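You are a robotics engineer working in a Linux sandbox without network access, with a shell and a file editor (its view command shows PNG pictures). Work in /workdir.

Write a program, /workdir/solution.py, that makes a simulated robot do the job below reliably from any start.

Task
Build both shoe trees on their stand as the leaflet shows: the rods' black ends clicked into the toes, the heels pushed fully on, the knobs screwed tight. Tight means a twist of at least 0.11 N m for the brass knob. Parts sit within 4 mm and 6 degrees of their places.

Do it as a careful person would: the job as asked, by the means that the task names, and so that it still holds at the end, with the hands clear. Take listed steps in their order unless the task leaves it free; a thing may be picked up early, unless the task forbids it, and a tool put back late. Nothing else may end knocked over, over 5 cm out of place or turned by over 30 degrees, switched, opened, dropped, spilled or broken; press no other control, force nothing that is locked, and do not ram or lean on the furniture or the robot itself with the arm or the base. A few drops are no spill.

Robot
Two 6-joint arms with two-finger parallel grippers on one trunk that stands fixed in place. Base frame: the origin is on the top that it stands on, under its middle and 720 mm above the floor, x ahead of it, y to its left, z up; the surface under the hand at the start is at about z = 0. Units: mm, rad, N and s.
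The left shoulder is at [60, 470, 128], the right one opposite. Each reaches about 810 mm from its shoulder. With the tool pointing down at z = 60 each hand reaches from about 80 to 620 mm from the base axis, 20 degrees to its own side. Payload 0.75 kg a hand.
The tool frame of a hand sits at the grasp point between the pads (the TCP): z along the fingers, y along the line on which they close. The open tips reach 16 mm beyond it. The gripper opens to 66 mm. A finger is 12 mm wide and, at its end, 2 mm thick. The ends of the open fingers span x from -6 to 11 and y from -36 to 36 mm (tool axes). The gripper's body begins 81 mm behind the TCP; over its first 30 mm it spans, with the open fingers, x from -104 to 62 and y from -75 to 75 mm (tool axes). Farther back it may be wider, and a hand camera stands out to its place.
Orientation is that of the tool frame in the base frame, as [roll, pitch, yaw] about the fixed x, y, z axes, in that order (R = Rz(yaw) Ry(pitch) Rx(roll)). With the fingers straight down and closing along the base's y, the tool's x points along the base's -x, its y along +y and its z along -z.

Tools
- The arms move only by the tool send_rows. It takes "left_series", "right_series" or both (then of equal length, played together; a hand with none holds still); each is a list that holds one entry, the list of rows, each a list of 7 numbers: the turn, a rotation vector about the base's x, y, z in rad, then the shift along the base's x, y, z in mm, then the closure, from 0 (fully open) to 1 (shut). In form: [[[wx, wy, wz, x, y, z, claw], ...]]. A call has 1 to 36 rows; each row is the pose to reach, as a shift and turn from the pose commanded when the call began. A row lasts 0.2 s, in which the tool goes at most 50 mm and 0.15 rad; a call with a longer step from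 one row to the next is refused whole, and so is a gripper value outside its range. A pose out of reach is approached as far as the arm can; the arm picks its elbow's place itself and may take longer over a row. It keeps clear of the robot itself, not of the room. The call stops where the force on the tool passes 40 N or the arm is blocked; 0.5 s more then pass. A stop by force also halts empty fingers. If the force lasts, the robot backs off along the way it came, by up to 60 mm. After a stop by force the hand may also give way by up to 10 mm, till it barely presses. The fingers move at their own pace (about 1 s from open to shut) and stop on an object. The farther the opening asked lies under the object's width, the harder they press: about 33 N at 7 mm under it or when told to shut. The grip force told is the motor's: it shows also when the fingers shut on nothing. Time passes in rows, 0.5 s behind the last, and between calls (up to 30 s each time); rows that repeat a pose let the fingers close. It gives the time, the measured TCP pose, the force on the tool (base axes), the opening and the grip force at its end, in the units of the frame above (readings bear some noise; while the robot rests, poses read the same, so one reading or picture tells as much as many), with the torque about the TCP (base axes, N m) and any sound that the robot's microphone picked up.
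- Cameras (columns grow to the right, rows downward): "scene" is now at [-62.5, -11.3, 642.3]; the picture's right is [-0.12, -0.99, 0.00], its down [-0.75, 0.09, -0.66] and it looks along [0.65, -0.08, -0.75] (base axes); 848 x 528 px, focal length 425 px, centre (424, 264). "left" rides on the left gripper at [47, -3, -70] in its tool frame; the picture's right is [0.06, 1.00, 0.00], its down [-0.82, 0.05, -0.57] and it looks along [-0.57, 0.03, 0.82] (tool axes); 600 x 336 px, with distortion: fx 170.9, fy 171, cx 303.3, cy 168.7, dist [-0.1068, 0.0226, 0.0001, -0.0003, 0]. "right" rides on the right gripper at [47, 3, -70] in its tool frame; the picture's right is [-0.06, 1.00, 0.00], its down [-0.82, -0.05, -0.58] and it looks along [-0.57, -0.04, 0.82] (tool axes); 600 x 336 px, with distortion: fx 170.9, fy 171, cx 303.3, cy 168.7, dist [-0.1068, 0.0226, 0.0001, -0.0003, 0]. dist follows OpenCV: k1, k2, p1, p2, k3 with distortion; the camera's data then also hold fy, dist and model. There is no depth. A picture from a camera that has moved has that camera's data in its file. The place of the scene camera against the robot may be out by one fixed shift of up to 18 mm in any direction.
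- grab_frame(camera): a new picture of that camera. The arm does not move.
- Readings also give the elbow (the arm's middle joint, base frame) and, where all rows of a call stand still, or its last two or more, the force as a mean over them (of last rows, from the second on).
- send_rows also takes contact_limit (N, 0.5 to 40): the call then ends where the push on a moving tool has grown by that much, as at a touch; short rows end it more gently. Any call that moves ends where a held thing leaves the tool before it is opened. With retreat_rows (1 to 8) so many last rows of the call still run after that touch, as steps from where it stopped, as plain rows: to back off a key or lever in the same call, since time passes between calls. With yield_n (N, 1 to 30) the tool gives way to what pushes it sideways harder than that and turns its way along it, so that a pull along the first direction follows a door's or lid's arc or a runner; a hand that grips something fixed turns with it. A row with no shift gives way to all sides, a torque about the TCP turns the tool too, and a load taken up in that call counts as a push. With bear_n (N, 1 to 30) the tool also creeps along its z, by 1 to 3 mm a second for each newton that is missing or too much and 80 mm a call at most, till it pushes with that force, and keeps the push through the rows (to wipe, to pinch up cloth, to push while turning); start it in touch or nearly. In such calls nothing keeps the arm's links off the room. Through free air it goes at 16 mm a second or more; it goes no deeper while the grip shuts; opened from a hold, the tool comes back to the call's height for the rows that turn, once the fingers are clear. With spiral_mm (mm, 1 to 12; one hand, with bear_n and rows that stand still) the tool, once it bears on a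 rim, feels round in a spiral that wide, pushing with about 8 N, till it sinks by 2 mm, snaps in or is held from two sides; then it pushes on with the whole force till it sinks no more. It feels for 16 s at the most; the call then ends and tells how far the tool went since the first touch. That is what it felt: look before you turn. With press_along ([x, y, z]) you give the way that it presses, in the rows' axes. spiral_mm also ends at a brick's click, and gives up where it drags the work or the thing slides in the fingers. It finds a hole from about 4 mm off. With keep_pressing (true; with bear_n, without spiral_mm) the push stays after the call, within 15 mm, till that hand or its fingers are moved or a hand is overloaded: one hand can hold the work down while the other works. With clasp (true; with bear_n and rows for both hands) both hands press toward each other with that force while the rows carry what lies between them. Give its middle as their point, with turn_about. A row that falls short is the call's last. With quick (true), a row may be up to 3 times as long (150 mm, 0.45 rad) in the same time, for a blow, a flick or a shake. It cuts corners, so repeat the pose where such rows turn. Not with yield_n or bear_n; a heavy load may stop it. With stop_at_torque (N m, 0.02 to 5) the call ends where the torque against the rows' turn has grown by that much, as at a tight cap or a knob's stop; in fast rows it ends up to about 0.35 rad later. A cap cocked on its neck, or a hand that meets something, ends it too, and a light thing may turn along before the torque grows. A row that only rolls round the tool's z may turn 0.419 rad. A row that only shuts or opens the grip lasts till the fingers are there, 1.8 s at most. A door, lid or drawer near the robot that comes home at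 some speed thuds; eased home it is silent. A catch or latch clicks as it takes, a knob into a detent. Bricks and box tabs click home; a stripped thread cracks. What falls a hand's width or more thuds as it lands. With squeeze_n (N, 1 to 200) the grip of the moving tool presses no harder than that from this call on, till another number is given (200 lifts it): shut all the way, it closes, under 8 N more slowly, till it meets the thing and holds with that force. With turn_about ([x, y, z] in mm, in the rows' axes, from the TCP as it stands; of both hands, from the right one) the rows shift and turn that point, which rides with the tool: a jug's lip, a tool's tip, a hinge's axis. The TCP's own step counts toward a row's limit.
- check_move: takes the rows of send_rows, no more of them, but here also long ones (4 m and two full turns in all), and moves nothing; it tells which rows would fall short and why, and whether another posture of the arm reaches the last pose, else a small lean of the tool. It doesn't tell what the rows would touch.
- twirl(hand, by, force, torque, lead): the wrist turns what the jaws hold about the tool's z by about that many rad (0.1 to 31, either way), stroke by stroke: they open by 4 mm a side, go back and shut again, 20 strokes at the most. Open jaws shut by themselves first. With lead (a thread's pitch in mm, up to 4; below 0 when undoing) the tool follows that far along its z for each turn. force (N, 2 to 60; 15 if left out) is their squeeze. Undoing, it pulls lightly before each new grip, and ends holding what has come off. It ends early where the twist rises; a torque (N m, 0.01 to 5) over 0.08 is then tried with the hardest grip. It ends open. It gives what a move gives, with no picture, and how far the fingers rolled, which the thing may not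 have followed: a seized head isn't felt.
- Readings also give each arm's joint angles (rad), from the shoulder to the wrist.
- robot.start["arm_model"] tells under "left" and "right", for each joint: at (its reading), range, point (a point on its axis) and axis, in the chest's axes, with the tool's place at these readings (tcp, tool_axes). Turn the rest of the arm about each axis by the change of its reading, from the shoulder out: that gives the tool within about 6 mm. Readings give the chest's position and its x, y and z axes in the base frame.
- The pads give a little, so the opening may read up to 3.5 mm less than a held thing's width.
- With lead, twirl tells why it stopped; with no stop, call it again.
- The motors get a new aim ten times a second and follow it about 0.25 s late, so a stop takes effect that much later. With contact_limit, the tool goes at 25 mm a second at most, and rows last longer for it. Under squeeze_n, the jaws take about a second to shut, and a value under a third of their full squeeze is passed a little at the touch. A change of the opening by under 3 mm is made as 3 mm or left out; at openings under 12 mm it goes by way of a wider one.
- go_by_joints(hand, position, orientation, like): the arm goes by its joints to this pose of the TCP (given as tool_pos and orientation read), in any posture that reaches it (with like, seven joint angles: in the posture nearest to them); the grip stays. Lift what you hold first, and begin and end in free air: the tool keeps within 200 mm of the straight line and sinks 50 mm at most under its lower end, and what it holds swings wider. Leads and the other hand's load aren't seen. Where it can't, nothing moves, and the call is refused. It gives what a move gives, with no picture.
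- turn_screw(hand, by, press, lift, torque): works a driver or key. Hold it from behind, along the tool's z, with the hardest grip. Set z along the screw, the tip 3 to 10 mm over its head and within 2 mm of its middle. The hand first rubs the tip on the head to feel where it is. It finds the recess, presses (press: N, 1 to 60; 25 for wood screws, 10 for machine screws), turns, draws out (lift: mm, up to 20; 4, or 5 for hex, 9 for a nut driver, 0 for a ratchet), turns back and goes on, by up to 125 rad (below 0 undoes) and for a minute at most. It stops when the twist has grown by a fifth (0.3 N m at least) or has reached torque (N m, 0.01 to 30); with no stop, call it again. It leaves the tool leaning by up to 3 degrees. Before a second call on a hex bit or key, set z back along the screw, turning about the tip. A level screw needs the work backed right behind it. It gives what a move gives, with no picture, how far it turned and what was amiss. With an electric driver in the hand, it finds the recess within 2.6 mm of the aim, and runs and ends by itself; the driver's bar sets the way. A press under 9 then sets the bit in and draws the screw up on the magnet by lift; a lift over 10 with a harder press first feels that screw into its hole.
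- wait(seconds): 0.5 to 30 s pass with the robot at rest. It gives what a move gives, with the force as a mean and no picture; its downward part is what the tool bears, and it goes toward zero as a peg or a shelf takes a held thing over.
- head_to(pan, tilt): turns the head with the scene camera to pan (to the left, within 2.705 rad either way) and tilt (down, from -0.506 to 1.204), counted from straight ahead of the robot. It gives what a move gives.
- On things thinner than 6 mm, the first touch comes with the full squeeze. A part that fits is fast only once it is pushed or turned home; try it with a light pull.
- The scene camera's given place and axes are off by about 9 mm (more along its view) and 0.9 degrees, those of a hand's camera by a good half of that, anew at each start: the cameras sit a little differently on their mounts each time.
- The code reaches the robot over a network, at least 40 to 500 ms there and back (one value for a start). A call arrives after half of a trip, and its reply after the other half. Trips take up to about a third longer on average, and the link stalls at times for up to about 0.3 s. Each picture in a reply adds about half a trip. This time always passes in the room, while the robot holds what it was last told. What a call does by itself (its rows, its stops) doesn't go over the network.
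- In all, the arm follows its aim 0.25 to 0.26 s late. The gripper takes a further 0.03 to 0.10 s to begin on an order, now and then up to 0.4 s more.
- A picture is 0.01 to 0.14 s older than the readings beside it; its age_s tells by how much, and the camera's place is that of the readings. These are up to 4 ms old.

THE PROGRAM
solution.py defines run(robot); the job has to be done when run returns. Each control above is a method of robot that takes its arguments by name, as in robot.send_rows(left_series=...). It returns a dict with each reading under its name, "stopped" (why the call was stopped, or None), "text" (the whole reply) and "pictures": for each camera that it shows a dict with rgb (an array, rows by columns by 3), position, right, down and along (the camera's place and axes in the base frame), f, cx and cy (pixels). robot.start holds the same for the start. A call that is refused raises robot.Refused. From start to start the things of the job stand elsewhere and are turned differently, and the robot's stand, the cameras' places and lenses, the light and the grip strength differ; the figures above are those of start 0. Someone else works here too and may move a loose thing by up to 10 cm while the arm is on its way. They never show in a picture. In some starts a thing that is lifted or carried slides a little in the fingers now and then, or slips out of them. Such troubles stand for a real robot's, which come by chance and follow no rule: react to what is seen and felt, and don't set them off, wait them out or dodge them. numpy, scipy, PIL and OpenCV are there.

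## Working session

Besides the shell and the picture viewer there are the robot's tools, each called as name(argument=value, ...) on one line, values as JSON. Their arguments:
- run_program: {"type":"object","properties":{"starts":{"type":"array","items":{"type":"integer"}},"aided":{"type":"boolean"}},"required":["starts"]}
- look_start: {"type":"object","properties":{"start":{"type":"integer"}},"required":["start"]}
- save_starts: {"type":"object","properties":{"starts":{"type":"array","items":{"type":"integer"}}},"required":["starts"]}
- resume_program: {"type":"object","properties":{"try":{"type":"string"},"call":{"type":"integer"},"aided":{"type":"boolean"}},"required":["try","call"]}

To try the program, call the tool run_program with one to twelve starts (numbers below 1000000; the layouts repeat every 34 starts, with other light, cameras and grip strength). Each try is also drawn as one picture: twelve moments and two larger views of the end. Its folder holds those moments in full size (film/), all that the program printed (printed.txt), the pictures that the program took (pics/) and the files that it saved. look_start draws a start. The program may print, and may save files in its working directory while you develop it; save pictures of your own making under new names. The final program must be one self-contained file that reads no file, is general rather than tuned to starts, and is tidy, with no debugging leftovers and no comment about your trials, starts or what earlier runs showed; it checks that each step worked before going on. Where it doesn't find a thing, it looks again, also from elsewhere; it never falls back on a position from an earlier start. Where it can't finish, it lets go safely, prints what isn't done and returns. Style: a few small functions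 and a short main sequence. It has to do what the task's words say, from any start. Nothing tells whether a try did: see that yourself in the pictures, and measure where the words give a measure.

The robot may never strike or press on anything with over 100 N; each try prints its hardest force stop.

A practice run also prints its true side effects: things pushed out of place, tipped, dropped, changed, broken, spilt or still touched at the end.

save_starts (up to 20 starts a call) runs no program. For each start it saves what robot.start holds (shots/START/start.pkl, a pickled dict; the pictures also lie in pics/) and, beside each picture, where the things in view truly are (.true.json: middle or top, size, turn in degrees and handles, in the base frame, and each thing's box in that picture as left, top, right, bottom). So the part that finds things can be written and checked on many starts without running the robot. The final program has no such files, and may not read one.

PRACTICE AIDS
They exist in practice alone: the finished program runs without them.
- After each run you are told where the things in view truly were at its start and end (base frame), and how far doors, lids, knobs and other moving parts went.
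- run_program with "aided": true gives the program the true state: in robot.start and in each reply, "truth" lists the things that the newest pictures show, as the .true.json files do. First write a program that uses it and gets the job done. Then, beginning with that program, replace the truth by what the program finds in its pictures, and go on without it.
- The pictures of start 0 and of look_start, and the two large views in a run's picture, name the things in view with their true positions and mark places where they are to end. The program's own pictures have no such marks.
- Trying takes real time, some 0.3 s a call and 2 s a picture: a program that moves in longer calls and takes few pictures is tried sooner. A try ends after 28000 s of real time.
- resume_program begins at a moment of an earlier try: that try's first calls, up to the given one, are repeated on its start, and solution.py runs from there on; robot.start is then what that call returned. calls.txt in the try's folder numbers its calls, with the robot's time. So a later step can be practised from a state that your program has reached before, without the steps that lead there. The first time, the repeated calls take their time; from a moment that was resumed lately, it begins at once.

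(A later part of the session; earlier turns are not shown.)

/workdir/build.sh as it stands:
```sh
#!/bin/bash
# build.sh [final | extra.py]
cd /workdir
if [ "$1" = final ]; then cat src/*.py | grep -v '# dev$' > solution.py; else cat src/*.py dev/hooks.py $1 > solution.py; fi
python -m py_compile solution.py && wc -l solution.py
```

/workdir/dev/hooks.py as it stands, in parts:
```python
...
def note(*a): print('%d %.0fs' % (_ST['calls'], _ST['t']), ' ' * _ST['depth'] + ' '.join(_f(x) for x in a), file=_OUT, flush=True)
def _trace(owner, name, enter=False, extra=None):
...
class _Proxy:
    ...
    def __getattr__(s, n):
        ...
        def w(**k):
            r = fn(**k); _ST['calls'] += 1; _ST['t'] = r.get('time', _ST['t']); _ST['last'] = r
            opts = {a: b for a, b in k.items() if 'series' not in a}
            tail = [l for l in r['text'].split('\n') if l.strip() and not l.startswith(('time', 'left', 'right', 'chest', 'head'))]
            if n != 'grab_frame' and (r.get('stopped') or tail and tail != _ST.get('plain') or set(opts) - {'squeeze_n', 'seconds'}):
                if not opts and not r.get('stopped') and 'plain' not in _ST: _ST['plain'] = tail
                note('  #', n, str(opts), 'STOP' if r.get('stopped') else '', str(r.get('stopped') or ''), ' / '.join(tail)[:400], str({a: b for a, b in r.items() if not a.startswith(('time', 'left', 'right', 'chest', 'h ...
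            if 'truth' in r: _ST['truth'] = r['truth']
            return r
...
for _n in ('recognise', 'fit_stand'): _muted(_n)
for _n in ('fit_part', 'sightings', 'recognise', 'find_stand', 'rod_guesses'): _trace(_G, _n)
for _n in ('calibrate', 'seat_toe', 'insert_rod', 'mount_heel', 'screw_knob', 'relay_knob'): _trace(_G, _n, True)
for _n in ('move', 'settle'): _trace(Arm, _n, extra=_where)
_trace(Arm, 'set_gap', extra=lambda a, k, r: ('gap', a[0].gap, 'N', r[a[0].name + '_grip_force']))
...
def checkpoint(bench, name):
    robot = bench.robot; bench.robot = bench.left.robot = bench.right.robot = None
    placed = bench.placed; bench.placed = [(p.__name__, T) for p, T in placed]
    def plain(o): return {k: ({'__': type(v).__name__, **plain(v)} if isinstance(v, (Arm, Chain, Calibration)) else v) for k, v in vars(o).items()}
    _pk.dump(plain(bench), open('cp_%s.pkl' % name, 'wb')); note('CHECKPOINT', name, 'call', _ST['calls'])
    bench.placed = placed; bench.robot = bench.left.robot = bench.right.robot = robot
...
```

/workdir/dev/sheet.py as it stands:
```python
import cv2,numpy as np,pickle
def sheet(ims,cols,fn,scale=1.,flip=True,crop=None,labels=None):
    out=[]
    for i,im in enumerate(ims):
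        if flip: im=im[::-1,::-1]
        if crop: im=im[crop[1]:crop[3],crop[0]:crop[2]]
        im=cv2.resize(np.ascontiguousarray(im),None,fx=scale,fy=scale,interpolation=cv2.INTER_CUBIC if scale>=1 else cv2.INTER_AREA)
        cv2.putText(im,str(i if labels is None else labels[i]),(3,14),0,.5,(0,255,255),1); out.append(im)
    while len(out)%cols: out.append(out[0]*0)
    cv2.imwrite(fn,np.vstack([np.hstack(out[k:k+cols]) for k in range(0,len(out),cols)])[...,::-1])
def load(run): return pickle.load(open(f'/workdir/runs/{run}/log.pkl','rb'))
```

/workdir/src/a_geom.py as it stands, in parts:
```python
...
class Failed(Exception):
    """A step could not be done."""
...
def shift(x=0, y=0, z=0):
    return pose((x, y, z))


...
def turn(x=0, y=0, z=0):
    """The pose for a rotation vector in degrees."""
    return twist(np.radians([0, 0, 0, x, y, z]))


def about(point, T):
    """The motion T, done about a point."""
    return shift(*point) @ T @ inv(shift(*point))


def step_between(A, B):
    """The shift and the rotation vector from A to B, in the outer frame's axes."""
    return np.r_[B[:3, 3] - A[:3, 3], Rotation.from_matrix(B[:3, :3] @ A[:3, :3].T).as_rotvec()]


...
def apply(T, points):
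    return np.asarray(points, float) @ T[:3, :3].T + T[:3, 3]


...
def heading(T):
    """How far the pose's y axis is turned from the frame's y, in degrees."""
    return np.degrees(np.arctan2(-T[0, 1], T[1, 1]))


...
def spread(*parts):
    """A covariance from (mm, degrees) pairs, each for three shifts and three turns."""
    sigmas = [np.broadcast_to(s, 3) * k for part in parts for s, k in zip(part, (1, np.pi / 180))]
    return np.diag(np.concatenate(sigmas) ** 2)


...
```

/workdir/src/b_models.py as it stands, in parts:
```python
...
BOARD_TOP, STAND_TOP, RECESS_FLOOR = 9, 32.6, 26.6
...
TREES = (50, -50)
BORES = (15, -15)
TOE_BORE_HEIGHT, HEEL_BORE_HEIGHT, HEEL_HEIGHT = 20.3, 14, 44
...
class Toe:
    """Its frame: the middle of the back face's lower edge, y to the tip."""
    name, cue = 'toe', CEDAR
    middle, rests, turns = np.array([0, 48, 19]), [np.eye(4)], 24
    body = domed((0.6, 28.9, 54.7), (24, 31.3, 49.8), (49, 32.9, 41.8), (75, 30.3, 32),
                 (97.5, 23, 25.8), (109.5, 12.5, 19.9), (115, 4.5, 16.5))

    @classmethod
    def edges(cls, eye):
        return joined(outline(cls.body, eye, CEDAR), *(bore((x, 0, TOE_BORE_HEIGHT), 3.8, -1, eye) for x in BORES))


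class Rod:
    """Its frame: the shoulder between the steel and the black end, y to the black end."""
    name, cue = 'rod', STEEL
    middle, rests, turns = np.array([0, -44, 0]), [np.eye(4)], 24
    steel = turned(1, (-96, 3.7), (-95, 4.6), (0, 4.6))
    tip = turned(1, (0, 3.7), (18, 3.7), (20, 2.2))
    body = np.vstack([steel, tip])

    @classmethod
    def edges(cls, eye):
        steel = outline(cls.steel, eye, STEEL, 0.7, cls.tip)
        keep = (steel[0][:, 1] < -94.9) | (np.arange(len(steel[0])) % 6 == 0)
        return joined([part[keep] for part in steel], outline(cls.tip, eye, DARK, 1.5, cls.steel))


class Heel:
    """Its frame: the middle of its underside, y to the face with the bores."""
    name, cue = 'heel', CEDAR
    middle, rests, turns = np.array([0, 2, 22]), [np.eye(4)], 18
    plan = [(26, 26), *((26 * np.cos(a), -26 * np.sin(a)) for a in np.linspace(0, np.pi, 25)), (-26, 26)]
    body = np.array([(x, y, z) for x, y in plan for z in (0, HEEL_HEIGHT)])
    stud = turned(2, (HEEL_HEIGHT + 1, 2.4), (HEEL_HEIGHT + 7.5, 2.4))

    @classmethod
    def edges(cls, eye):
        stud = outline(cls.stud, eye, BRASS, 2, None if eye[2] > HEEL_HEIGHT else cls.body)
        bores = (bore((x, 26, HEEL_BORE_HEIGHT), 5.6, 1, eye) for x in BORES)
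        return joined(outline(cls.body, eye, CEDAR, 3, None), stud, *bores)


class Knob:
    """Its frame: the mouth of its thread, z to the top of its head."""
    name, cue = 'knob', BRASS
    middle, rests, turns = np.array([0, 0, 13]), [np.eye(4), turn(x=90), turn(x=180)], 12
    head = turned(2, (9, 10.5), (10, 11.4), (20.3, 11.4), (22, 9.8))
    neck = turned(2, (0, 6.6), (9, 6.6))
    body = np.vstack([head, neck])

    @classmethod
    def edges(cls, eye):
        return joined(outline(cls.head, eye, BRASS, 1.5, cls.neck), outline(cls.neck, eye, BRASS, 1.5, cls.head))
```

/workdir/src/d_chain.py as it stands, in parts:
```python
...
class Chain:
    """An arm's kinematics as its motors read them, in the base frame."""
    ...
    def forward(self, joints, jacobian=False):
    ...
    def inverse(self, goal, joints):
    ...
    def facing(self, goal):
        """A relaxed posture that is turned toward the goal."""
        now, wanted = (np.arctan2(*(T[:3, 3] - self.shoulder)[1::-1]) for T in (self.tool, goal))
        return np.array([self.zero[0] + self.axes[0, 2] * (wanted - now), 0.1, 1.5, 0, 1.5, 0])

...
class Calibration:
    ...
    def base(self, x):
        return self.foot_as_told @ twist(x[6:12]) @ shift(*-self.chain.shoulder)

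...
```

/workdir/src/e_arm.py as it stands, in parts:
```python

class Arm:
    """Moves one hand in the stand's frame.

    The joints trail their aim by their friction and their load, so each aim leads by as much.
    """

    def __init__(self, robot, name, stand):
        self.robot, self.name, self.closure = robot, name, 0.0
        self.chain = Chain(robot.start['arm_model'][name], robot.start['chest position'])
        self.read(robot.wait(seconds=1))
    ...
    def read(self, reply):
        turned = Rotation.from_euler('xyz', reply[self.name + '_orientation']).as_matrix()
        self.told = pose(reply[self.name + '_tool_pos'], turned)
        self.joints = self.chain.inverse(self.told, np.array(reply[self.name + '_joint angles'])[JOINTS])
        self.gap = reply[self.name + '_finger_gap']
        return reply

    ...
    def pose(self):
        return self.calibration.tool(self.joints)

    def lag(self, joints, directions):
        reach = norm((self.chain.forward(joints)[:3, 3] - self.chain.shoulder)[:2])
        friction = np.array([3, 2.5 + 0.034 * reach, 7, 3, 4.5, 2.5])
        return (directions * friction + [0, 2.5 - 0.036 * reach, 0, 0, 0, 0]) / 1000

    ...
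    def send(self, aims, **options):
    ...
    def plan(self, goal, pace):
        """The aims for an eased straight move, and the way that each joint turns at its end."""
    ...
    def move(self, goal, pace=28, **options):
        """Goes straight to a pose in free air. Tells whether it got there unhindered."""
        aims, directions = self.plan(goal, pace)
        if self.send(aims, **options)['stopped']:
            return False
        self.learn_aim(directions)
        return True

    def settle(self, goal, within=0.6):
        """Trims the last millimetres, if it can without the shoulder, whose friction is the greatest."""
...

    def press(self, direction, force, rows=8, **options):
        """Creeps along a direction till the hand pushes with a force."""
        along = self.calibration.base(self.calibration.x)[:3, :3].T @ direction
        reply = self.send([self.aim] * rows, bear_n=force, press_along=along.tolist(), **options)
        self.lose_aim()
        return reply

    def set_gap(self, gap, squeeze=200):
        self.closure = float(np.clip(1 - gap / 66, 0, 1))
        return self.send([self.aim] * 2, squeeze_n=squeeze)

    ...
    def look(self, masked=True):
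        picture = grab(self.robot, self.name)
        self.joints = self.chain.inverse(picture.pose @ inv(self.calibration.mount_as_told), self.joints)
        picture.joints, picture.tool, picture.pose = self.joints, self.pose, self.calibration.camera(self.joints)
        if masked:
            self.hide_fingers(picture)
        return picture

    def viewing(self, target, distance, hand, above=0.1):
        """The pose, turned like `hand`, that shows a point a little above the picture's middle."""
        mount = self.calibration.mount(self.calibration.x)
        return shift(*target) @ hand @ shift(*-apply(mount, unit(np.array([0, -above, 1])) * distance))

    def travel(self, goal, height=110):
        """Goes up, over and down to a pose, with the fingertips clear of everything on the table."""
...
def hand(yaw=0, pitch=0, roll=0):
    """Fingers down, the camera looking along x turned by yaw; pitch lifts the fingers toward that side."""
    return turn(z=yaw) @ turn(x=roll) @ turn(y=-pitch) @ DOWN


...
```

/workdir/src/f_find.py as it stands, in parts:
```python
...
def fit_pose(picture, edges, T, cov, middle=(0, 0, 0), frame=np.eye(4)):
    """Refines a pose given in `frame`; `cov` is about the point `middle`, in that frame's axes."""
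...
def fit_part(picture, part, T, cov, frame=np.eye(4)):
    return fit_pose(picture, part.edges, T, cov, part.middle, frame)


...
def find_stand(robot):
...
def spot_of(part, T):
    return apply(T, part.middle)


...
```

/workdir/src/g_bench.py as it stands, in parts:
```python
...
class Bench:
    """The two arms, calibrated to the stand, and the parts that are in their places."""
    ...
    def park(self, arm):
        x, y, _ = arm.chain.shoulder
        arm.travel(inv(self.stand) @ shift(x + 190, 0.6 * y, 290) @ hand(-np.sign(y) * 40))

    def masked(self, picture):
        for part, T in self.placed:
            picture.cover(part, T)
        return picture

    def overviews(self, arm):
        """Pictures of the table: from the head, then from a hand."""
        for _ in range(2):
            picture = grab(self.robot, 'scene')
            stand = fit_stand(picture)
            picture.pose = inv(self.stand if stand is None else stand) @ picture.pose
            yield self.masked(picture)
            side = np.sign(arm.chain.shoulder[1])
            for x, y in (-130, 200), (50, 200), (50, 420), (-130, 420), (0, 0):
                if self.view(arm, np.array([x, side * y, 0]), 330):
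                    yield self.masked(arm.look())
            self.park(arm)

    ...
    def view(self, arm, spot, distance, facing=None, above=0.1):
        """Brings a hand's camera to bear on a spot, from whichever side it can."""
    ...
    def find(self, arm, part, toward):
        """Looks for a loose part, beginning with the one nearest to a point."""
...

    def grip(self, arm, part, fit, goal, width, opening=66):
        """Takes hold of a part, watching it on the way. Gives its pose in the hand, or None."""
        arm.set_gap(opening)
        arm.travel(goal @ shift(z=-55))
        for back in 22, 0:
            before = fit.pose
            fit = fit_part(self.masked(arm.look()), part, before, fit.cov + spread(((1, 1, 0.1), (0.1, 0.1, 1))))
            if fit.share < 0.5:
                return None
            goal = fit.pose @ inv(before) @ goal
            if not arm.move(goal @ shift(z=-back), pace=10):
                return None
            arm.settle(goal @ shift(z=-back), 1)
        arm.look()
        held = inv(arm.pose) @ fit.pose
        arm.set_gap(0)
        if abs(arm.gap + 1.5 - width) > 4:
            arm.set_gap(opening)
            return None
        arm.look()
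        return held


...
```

View /workdir/v/a.png

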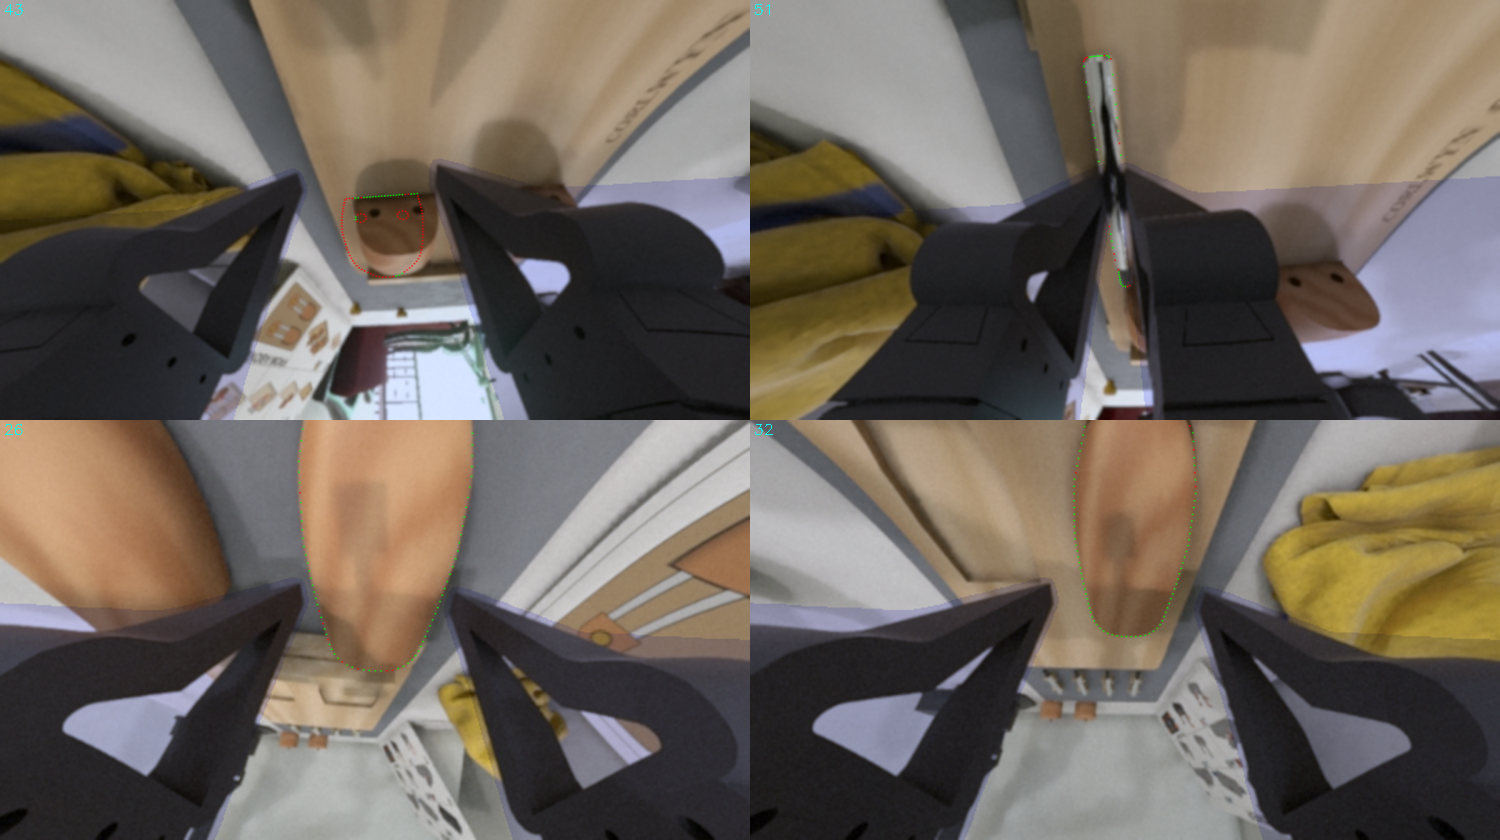

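```bash
cd /workdir/dev; cat core.py | head -30; cat > k5.py <<'E'
from core import *
s=pickle.load(open('/workdir/shots/0/start.pkl','rb'))
ch=Chain(s['arm_model']['right'],s['chest position'])
def fr(T):
    q=ch.inverse(T,ch.facing(T)); A,J=ch.forward(q,True)
    if norm(step_between(A,T))>.1: return 'unreach'
    dq=np.linalg.solve(J,[0,1,0,0,0,0]); Jw=(J[:3]+np.cross(J[3:].T,-200*A[:3,2]).T)/1000
    F=-np.linalg.solve(Jw[:,:3].T,np.sign(dq[:3])*[.5,2.6,2.5])
    return 'F %s dq %s max %.0f'%(F.round(0),(dq*1000).round(1), np.sqrt(1600-F[0]**2-F[2]**2)+F[1] if F[0]**2<1500 else 0)
print(fr(shift(395,-90,68)@hand(90,30)))
for p in (410,-6,54),(410,-56,54),(280,-106,54):
  for pitch,roll in (0,0),(15,0),(15,25),(15,35),(20,25),(30,0),(30,25):
    print(p,pitch,roll,fr(shift(*p)@turn(y=-roll)@hand(90,pitch)))
E
python k5.py
```

```text
import glob,sys,pickle
sys.path.insert(0,'/workdir/dev')
from sheet import *
_src={f.split('/')[-1]:open(f).read() for f in sorted(glob.glob('/workdir/src/*.py'))}
for k in sorted(_src): exec(compile(_src[k],k,'exec'))
np.set_printoptions(precision=2,suppress=True,linewidth=170)
def reading(r,n): return pose(r[n+'_tool_pos'],Rotation.from_euler('xyz',r[n+'_orientation']).as_matrix())
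def show(rgb,traces,sc=2):
    im=cv2.resize(np.uint8(np.clip(rgb,0,255)),None,fx=sc,fy=sc,interpolation=cv2.INTER_CUBIC)
    for px,found,good in traces:
        for u,g in zip(px,good):
            if np.abs(u).max()<3000: cv2.circle(im,tuple(np.int32((u+.5)*sc*16-8)),10,(0,255,0) if g else (255,0,0),-1,cv2.LINE_AA,4)
    return im
def oldmask(p,gap):
    h=(gap-66)*.86
    p.hide([(0,168),(130,168),(238-h,136),(252-h,138),(210-h*1.8,275),(170-h*2,336),(0,336)],6); p.hide([(600,170),(470,175),(360+h,138),(348+h,142),(385+h*1.8,285),(420+h*2,336),(600,336)],6)
def replay(run,name,stand=shift(345,-25,0),verbose=False):
    s,L=load(run); ch=Chain(s['arm_model'][name],np.array([0,0,128.]))
    mount=inv(reading(s,name))@Picture(s['pictures'][name]).pose; cal=Calibration(ch,mount,stand); out={}
    for rnd in (0,1):
      if rnd: cal.cov=cal.cov*9+Calibration(ch,mount,stand).cov*.002
      for i,l in enumerate(L):
        if l['cam']!=name: continue
        p=Picture(l['pic']); q=ch.inverse(p.pose@inv(mount),l['q']); p.gap=l['r'][name+'_finger_gap']; oldmask(p,p.gap)
        p.free[cv2.dilate(p.maps[...,CEDAR],np.ones((5,5)))>.7]=0
        before=cal.camera(q); p.joints=q
        f=cal.fit_stand(p); p.pose=cal.camera(q); p.fit=f; p.q=q; p.tool=cal.tool(q)
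        p.free[:]=1; oldmask(p,p.gap)
        if verbose and not rnd: print(i,round(f.share,2),f.count,step_between(before,p.pose)*[1,1,1,57,57,57])
        out[i]=p
F [-14. -13.   1.] dq [ 1.8  1.9 -3.1 -1.   0.2  2.7] max 24
(410, -6, 54) 0 0 F [-38. -52. -10.] dq [  1.    6.9 -13.4   0.    6.5   1. ] max -45
(410, -6, 54) 15 0 F [-19. -24.  -2.] dq [ 1.2  3.3 -6.1 -0.5  2.5  1.8] max 11
(410, -6, 54) 15 25 F [-12. -20.   1.] dq [ 1.1  2.7 -4.8  0.1  2.3  0.5] max 19
(410, -6, 54) 15 35 F [-10. -19.   2.] dq [ 1.1  2.6 -4.7  1.1  2.2 -0.8] max 20
(410, -6, 54) 20 25 F [-11. -19.   1.] dq [ 1.2  2.6 -4.5 -0.3  2.2  1. ] max 20
(410, -6, 54) 30 0 F [-16. -18.   0.] dq [ 1.4  2.5 -4.4 -1.2  1.2  2.7] max 19
(410, -6, 54) 30 25 F [-11. -17.   2.] dq [ 1.3  2.3 -4.  -2.3  1.7  3.2] max 22
(410, -56, 54) 0 0 F [-20. -25.  -3.] dq [ 1.2  3.4 -6.2  0.   2.8  1.2] max 10
(410, -56, 54) 15 0 F [-16. -18.  -1.] dq [ 1.4  2.5 -4.4 -0.5  1.6  1.9] max 18
(410, -56, 54) 15 25 F [-11. -17.   1.] dq [ 1.3  2.3 -4.  -0.2  1.9  1.1] max 22
(410, -56, 54) 15 35 F [-10. -17.   2.] dq [ 1.3  2.3 -4.   1.1  2.  -0.5] max 22
(410, -56, 54) 20 25 F [-11. -16.   2.] dq [ 1.4  2.2 -3.8 -0.8  1.8  1.8] max 22
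(410, -56, 54) 30 0 F [-15. -15.   1.] dq [ 1.6  2.  -3.5 -1.2  0.6  2.7] max 22
(410, -56, 54) 30 25 F [-11. -15.   3.] dq [ 1.6  2.  -3.4 -4.   1.1  5.1] max 24
(280, -106, 54) 0 0 F [ -9. -17.   0.] dq [ 1.2  2.5 -4.   0.   1.5  1.2] max 22
(280, -106, 54) 15 0 F [ -9. -15.   1.] dq [ 1.5  2.3 -3.4 -0.6  0.9  2.1] max 24
(280, -106, 54) 15 25 F [ -5. -16.   3.] dq [ 1.2  2.5 -3.6  0.4  1.4  0.4] max 24
(280, -106, 54) 15 35 F [ -4. -16.   4.] dq [ 1.   2.5 -3.7  1.6  1.3 -1.1] max 24
(280, -106, 54) 20 25 F [ -6. -16.   3.] dq [ 1.3  2.4 -3.5  0.2  1.4  0.8] max 24
(280, -106, 54) 30 0 F [-10. -14.   3.] dq [ 1.9  2.1 -3.  -1.5 -0.1  3.2] max 25
(280, -106, 54) 30 25 F [ -6. -15.   4.] dq [ 1.6  2.3 -3.3 -2.1  1.4  3.3] max 24
```

```bash
cd /workdir; python - <<'E'
import re
p='src/e_arm.py'; s=open(p).read()
old=s[s.index("    def press(self, direction"):s.index("    def set_gap(")]
new='''    def glide(self, goals, pace=6):
        """Goes through poses at which the hand may touch something."""
        return all(not self.send(self.plan(goal, pace)[0])['stopped'] for goal in goals)

    def push(self, force, advance=True):
        """Pushes with a force from where the hand is, on top of the friction if it is to advance."""
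        J = np.kron(np.eye(2), self.calibration.base(self.calibration.x)[:3, :3]) @ self.chain.forward(self.joints, True)[1]
        directions = advance * np.sign(np.linalg.solve(J, np.r_[force, 0, 0, 0]))
        aim = self.joints + self.lag(self.joints, directions) + COMPLIANCE * (force @ J[:3])
        return self.send([*np.linspace(self.aim, aim, 5)[1:], aim])

'''
s=s.replace(old,new)
s=s.replace('''class Arm:
''','''COMPLIANCE = np.array([5.7, 4.3, 4.3, 14, 9, 20]) * 1e-6  # rad per N mm


class Arm:
''',1)
open(p,'w').write(s)
p='src/b_models.py'; s=open(p).read()
s=s.replace("middle, rests, turns = np.array([0, 48, 19]), [np.eye(4)], 24","middle, rests = np.array([0, 48, 19]), [np.eye(4)]")
s=s.replace("middle, rests, turns = np.array([0, -44, 0]), [np.eye(4)], 24","middle, rests = np.array([0, -44, 0]), [np.eye(4)]")
s=s.replace("middle, rests, turns = np.array([0, 2, 22]), [np.eye(4)], 18","middle, rests = np.array([0, 2, 22]), [np.eye(4)]")
s=s.replace("middle, rests, turns = np.array([0, 0, 13]), [np.eye(4), turn(x=90), turn(x=180)], 12","middle, rests = np.array([0, 0, 13]), [np.eye(4), turn(x=90), turn(x=180)]")
open(p,'w').write(s)
p='src/g_bench.py'; s=open(p).read()
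s=s[:s.index("    def grip(self")]
s=s.replace('''    def overviews(self, arm):''','''    def anchor(self, moved):
        """Keeps the frame on the stand, which has moved so."""
        moved = shift(*moved[:2, 3]) @ turn(z=heading(moved))
        self.stand = self.stand @ moved
        for arm in self.left, self.right:
            arm.calibration.foot_as_told = inv(moved) @ arm.calibration.foot_as_told

    def locate(self, arm):
        """Looks where the stand is now, since its board slides easily."""
        side = np.sign(arm.chain.shoulder[1])
        for _ in range(3):
            if self.view(arm, np.array([0, side * 70, STAND_TOP]), 230, -side * 90, 0.3):
                fit = fit_pose(self.masked(arm.look()), stand_edges, np.eye(4), spread(((6, 6, 0.2), (0.05, 0.05, 1))))
                if fit.share > 0.55:
                    return self.anchor(fit.pose)
            self.park(arm)
            self.anchor(inv(self.stand) @ find_stand(self.robot))
        raise Failed('the stand was lost from view')

    def overviews(self, arm):''')
s+='''    def grip(self, arm, part, T, goal, width, opening=66):
        """Takes hold of a part, watching that it stays where it was. Gives the hold, or None."""
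        arm.set_gap(opening)
        arm.travel(goal @ shift(z=-55))
        for back in 24, 10:
            fit = fit_part(self.masked(arm.look()), part, T, spread(((2, 2, 0.3), (0.3, 0.3, 2))))
            if fit.share < 0.5 or norm(step_between(T, fit.pose)[:3]) > 5 or not arm.move(goal @ shift(z=-back), 10):
                return None
        arm.move(goal, 10)
        arm.settle(goal, 1.2)
        arm.set_gap(0)
        if abs(arm.gap + 1.5 - width) < 4:
            return Hold(arm, part, T)
        arm.set_gap(opening)
        return None


class Hold:
    """A part in a hand. `pose` is the part's pose in the tool's frame."""

    def __init__(self, arm, part, T):
        self.arm, self.part, self.gap = arm, part, arm.gap
        held = inv(arm.pose) @ T
        self.pose = shift(y=-spot_of(part, held)[1]) @ held
        self.seen = self.see(self.pose).pose

    def see(self, guess):
        picture = self.arm.look()
        return fit_part(picture, self.part, guess, spread(((3, 0.5, 3), (0.7, 4, 0.7))), picture.tool)

    def check(self):
        """Follows a slip in the fingers. Tells whether the part is still there."""
        fit = self.see(self.seen)
        slip = fit.pose @ inv(self.seen)
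        note('slip', step_between(self.seen, fit.pose) * [1, 1, 1, 57.3, 57.3, 57.3])  # dev
        if np.abs(apply(fit.pose, self.part.body) - apply(self.seen, self.part.body)).max() > 3:
            self.pose, self.seen = slip @ self.pose, fit.pose
        return fit.share > 0.4 and abs(self.arm.gap - self.gap) < 4

    def tool(self, T):
        """Where the hand has to be for the part to be at a pose."""
        return T @ inv(self.pose)

    @property
    def where(self):
        return self.arm.pose @ self.pose


def nearest_first(part, poses, point):
    return sorted(poses, key=lambda T: norm(spot_of(part, T) - point))


def seat_toe(bench, x):
    arm, place = bench.left, shift(x, 16, RECESS_FLOOR)
    bench.locate(arm)
    T = bench.find(arm, Toe, (x, 200, 0)).pose
    hold = bench.grip(arm, Toe, T, T @ shift(0, 24, 14) @ hand(-90, 20) @ shift(-3, 0, -16), 63)
    arm.move(shift(z=55) @ arm.pose)
    nose_down = place @ about((0, 110, 0), turn(x=-7))
    arm.move(hold.tool(shift(0, -9, 36) @ nose_down))
    hold.check()
    for z in 18, 10:
        arm.move(hold.tool(shift(0, -9, z) @ nose_down), 8)
    for T in shift(0, -9, 2) @ nose_down, shift(0, 2, 2) @ nose_down, shift(0, 2, 0.5) @ place:
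        arm.glide([hold.tool(T)])
        note('toe at', hold.where)  # dev
    arm.push(np.array([0, 0, -3]))
    note('toe at', hold.where)  # dev
    arm.push(np.zeros(3))
    arm.set_gap(66)
    arm.move(arm.pose @ shift(z=-60))
    bench.placed.append((Toe, place))


def hold_down(bench, x):
    """Presses a toe into its recess with the left fingertips, which also keeps the board from sliding."""
    arm = bench.left
    goal = shift(x, 96, RECESS_FLOOR + 31) @ hand(-90, 45) @ shift(-8, 0, -16)
    arm.set_gap(0)
    arm.travel(shift(0, 6, 22) @ goal)
    arm.move(shift(0, 2, 8) @ goal, 8)
    arm.glide([shift(0, -1, -3) @ goal])
    arm.push(np.array([0, -5, -17]))
    note('held', inv(goal) @ arm.pose, _ST['last']['left_force'])  # dev


def insert_rod(bench, x, side):
    arm = bench.right
    arm.set_gap(66)
    arm.travel(arm.viewing((x, 16, 47), 130, hand(90, 15), 0.05))
    toe = fit_part(arm.look(), Toe, shift(x, 16, RECESS_FLOOR), spread(((2, 2, 0.3), (0.3, 0.3, 1)))).pose
    T = bench.find(arm, Rod, (x, -200, 0)).pose
    hold = bench.grip(arm, Rod, T, T @ shift(y=-50) @ hand(90, 15) @ shift(-3, 0, -8), 10, 28)
    arm.move(shift(z=45) @ arm.pose)
    place = toe @ shift(side, 0, TOE_BORE_HEIGHT) @ turn(y=-25)
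    arm.move(hold.tool(shift(0, -62, 18) @ place))
    hold.check()
    for dx, dz in (0, 0), (0, 1.5), (0, -1.5), (1.5, 0), (-1.5, 0), (0, 3), (0, -3):
        for y in -48, -34, -25:
            arm.move(hold.tool(shift(dx, y, dz) @ place), 8)
        note('tip at', apply(inv(toe) @ hold.where, (0, 20, 0)) - (side, 0, TOE_BORE_HEIGHT))  # dev
        arm.glide([hold.tool(shift(dx, -12, dz) @ place)], 4)
        tip = apply(inv(toe) @ hold.where, (0, 20, 0)) - (side, 0, TOE_BORE_HEIGHT)
        note('TIP', dx, dz, tip, _ST['last']['right_force'])  # dev
        hold.check()
        if tip[1] > 4.5:
            break
    for y in range(-9, 1, 3):
        arm.glide([hold.tool(shift(dx, y, dz) @ place)], 4)
        note('in', y, apply(inv(toe) @ hold.where, (0, 20, 0)) - (side, 0, TOE_BORE_HEIGHT), _ST['last']['right_force'])  # dev
    for force in 4, 8, 12, 16, 20:
        reply = arm.push(place[:3, 1] * force)
        note('push', force, apply(inv(toe) @ hold.where, (0, 20, 0)) - (side, 0, TOE_BORE_HEIGHT), _ST['last']['right_force'])  # dev
        if reply['stopped'] or 'click' in reply['text']:
            break
    arm.push(np.zeros(3))
    hold.check()
    arm.set_gap(20)
    arm.move(arm.pose @ shift(z=-45))
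    fit_part(arm.look(), Rod, place, spread((3, 2)))
    bench.placed.append((Rod, place))


def run(robot):
    bench = Bench(robot)
    checkpoint(bench, 'cal')  # dev
    for x in TREES:
        seat_toe(bench, x)
    bench.locate(bench.left)
    checkpoint(bench, 'toes')  # dev
    for x in TREES:
        hold_down(bench, x)
        for side in BORES:
            insert_rod(bench, x, side)
        bench.left.push(np.zeros(3))
    bench.park(bench.right)
    checkpoint(bench, 'rods')  # dev
'''
open(p,'w').write(s)
p='dev/hooks.py'; s=open(p).read()
s=s.replace("""tail = [l for l in r['text'].split('\\n') if l.strip() and not l.startswith(('time', 'left', 'right', 'chest', 'head'))]""","""tail = [l for l in r['text'].split('\\n') if l.strip() and not l.startswith(('time', 'left', 'right', 'chest', 'head', 'stops so far', 'hardest press'))]""")
s=s.replace("""str(r.get('stopped') or ''), ' / '.join(tail)[:400], str({a: b for a, b in r.items() if not a.startswith(('time', 'left', 'right', 'chest', 'head', 'text', 'stopped', 'pictures', 'truth'))})[:200])""","""' / '.join(tail)[:400], str([a for a, b in r.items() if not a.startswith(('time', 'left', 'right', 'chest', 'head', 'text', 'stop', 'pictures', 'truth'))])[:200])""")
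s=s.replace("""                if not opts and not r.get('stopped') and 'plain' not in _ST: _ST['plain'] = tail\n""","")
s=s.replace("_trace(_G, _n)\nfor _n in ('calibrate'","_trace(_G, _n)\n_trace(Bench, 'anchor')\nfor _n in ('calibrate', 'hold_down'")
s=s.replace("for _n in ('fit_part', 'sightings'","for _n in ('fit_part', 'sightings'")
open(p,'w').write(s)
E
./build.sh
```

```text
1169 solution.py
```

run_program(starts=[0,6,5])

```text
start 0: the program ran to its end; ended at 324 s after 127 calls; force stops 0; side effects: trees toe1 is still touched; picture: runs/011_start0/film.png
truly, at the start (base frame, mm): cedar toe piece middle [288.0, 232.0, 35.0], turned -5.0 degrees; cedar heel piece middle [220.0, -473.0, 30.0], turned -24.0 degrees; cedar toe piece middle [402.0, 232.0, 35.0], turned 5.0 degrees; cedar heel piece middle [309.0, -487.0, 26.0], turned -30.0 degrees; steel rod middle [271.0, -267.0, 23.0], turned 0.0 degrees; steel rod middle [321.0, -267.0, 23.0], turned 0.0 degrees; brass knob middle [389.0, 374.0, 20.0], turned -64.0 degrees; steel rod middle [371.0, -267.0, 23.0], turned 0.0 degrees; steel rod middle [421.0, -267.0, 23.0], turned 0.0 degrees; brass knob middle [482.0, 326.0, 20.0], turned -60.0 degrees; shoe tree stand middle [345.0, -25.0, 29.0], turned -90.0 degrees; grey work board middle [345.0, -25.0, 12.0], turned -90.0 degrees; leaflet middle [619.0, 360.0, 133.0], turned -90.0 degrees; yellow football shirt middle [627.0, -15.0, 35.0], its own corners (two of the hem, then the upper outer ends) [[546.0, -11.0, 2.0], [622.0, 8.0, 1.0], [643.0, -113.0, 1.0], [566.0, 58.0, 3.0]], the middle of its top edge [719.0, -68.0, 2.0], 17% lying open
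truly, at the end (base frame, mm): cedar toe piece middle [294.0, 48.0, 52.0], turned 0.0 degrees; cedar heel piece middle [220.0, -473.0, 30.0], turned -24.0 degrees; cedar toe piece middle [393.0, 47.0, 52.0], turned 0.0 degrees; cedar heel piece middle [309.0, -487.0, 26.0], turned -30.0 degrees; steel rod middle [270.0, -267.0, 23.0], turned 0.0 degrees; steel rod middle [320.0, -267.0, 23.0], turned 0.0 degrees; brass knob middle [389.0, 374.0, 20.0], turned -64.0 degrees; steel rod middle [370.0, -267.0, 23.0], turned 0.0 degrees; steel rod middle [420.0, -267.0, 23.0], turned 0.0 degrees; brass knob middle [482.0, 326.0, 20.0], turned -60.0 degrees; shoe tree stand middle [344.0, -25.0, 29.0], turned -90.0 degrees; grey work board middle [345.0, -25.0, 12.0], turned -90.0 degrees; yellow football shirt middle [627.0, -15.0, 35.0], its own corners (two of the hem, then the upper outer ends) [[546.0, -11.0, 2.0], [622.0, 8.0, 1.0], [643.0, -113.0, 1.0], [566.0, 58.0, 3.0]], the middle of its top edge [719.0, -68.0, 2.0], 17% lying open; leaflet middle [619.0, -410.0, 133.0], turned -90.0 degrees; leaflet middle [619.0, 360.0, 133.0], turned -90.0 degrees
~~~~~~~~~~~~~~~^^^^^^^^^^^^^^^
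  File "solution.py", line 1058, in run
    insert_rod(bench, x, side)
    ~~~~~~~~~~^^^^^^^^^^^^^^^^
  File "solution.py", line 1089, in w
    try: r = fn(*a, **k)
             ~~^^^^^^^^^
  File "solution.py", line 1020, in insert_rod
    arm.move(hold.tool(shift(0, -62, 18) @ place))
             ^^^^^^^^^
AttributeError: 'NoneType' object has no attribute 'tool'

start 6: the program ran to its end; ended at 548 s after 268 calls; force stops 4, the hardest at 40 N; side effects: trees toe0 is still touched; picture: runs/011_start6/film.png
truly, at the start (base frame, mm): cedar toe piece middle [288.0, 182.0, 35.0], turned -5.0 degrees; cedar heel piece middle [205.0, -418.0, 35.0], turned -18.0 degrees; cedar toe piece middle [402.0, 182.0, 35.0], turned 5.0 degrees; cedar heel piece middle [349.0, -424.0, 35.0], turned 137.0 degrees; steel rod middle [271.0, -317.0, 23.0], turned 0.0 degrees; steel rod middle [321.0, -317.0, 23.0], turned 0.0 degrees; brass knob middle [409.0, 337.0, 20.0], turned -131.0 degrees; steel rod middle [371.0, -317.0, 23.0], turned 0.0 degrees; steel rod middle [421.0, -317.0, 23.0], turned 0.0 degrees; brass knob middle [189.0, 213.0, 11.0], turned 138.0 degrees; leaflet middle [619.0, -460.0, 133.0], turned -90.0 degrees; shoe tree stand middle [345.0, -75.0, 29.0], turned -90.0 degrees; grey work board middle [345.0, -75.0, 12.0], turned -90.0 degrees; leaflet middle [619.0, 283.0, 133.0], turned -91.0 degrees; yellow football shirt middle [627.0, -65.0, 35.0], its own corners (two of the hem, then the upper outer ends) [[546.0, -60.0, 2.0], [622.0, -42.0, 1.0], [643.0, -163.0, 1.0], [566.0, 8.0, 3.0]], the middle of its top edge [719.0, -118.0, 2.0], 17% lying open
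truly, at the end (base frame, mm): cedar toe piece middle [298.0, 10.0, 52.0], turned 2.0 degrees; cedar heel piece middle [210.0, -407.0, 35.0], turned -18.0 degrees; cedar toe piece middle [398.0, 11.0, 52.0], turned 1.0 degrees; cedar heel piece middle [354.0, -413.0, 35.0], turned 138.0 degrees; steel rod middle [276.0, -306.0, 23.0], turned 0.0 degrees; steel rod middle [326.0, -306.0, 23.0], turned 0.0 degrees; brass knob middle [411.0, 349.0, 20.0], turned -131.0 degrees; steel rod middle [431.0, -105.0, 37.0], turned -2.0 degrees; steel rod middle [352.0, -16.0, 37.0], turned 10.0 degrees; brass knob middle [189.0, 213.0, 11.0], turned 138.0 degrees; shoe tree stand middle [349.0, -62.0, 29.0], turned -89.0 degrees; grey work board middle [349.0, -63.0, 12.0], turned -90.0 degrees; leaflet middle [619.0, -460.0, 133.0], turned -90.0 degrees; yellow football shirt middle [627.0, -65.0, 35.0], its own corners (two of the hem, then the upper outer ends) [[546.0, -60.0, 2.0], [622.0, -42.0, 1.0], [643.0, -163.0, 1.0], [566.0, 8.0, 3.0]], the middle of its top edge [719.0, -118.0, 2.0], 17% lying open; leaflet middle [619.0, 283.0, 133.0], turned -91.0 degrees
~~~~~~~~~~~~~~~^^^^^^^^^^^^^^^
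  File "solution.py", line 1058, in run
    insert_rod(bench, x, side)
    ~~~~~~~~~~^^^^^^^^^^^^^^^^
  File "solution.py", line 1089, in w
    try: r = fn(*a, **k)
             ~~^^^^^^^^^
  File "solution.py", line 1020, in insert_rod
    arm.move(hold.tool(shift(0, -62, 18) @ place))
             ^^^^^^^^^
AttributeError: 'NoneType' object has no attribute 'tool'

start 5: the program ran to its end; ended at 774 s after 352 calls; force stops 8, the hardest at 40 N; side effects: none; picture: runs/011_start5/film.png
truly, at the start (base frame, mm): cedar toe piece middle [288.0, 282.0, 35.0], turned -5.0 degrees; cedar heel piece middle [213.0, -298.0, 35.0], turned 92.0 degrees; cedar toe piece middle [402.0, 282.0, 35.0], turned 5.0 degrees; cedar heel piece middle [348.0, -443.0, 26.0], turned 151.0 degrees; steel rod middle [271.0, -217.0, 23.0], turned 0.0 degrees; steel rod middle [321.0, -217.0, 23.0], turned 0.0 degrees; brass knob middle [186.0, 332.0, 11.0], turned -88.0 degrees; steel rod middle [371.0, -217.0, 23.0], turned 0.0 degrees; steel rod middle [421.0, -217.0, 23.0], turned 0.0 degrees; brass knob middle [468.0, 415.0, 20.0], turned -33.0 degrees; shoe tree stand middle [345.0, 25.0, 29.0], turned -90.0 degrees; grey work board middle [345.0, 25.0, 12.0], turned -90.0 degrees; yellow football shirt middle [627.0, 35.0, 35.0], its own corners (two of the hem, then the upper outer ends) [[546.0, 39.0, 2.0], [622.0, 58.0, 1.0], [643.0, -63.0, 1.0], [566.0, 108.0, 3.0]], the middle of its top edge [719.0, -18.0, 2.0], 17% lying open; leaflet middle [616.0, 398.0, 133.0], turned -90.0 degrees; leaflet middle [619.0, -360.0, 133.0], turned -90.0 degrees
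truly, at the end (base frame, mm): cedar toe piece middle [296.0, 114.0, 52.0], turned -1.0 degrees; cedar heel piece middle [214.0, -284.0, 35.0], turned 92.0 degrees; cedar toe piece middle [396.0, 111.0, 52.0], turned 0.0 degrees; cedar heel piece middle [348.0, -443.0, 26.0], turned 151.0 degrees; steel rod middle [-56.0, -196.0, 5.0], turned -144.0 degrees; steel rod middle [295.0, -2.0, 37.0], turned -178.0 degrees; brass knob middle [186.0, 332.0, 11.0], turned -88.0 degrees; steel rod middle [410.0, 13.0, 43.0], turned -1.0 degrees; steel rod middle [374.0, 18.0, 37.0], turned 25.0 degrees; shoe tree stand middle [346.0, 40.0, 29.0], turned -90.0 degrees; grey work board middle [347.0, 39.0, 12.0], turned -90.0 degrees; yellow football shirt middle [627.0, 35.0, 35.0], its own corners (two of the hem, then the upper outer ends) [[546.0, 39.0, 2.0], [622.0, 58.0, 1.0], [643.0, -63.0, 1.0], [566.0, 108.0, 3.0]], the middle of its top edge [719.0, -18.0, 2.0], 17% lying open; leaflet middle [616.0, 398.0, 133.0], turned -90.0 degrees; leaflet middle [619.0, -360.0, 133.0], turned -90.0 degrees
```

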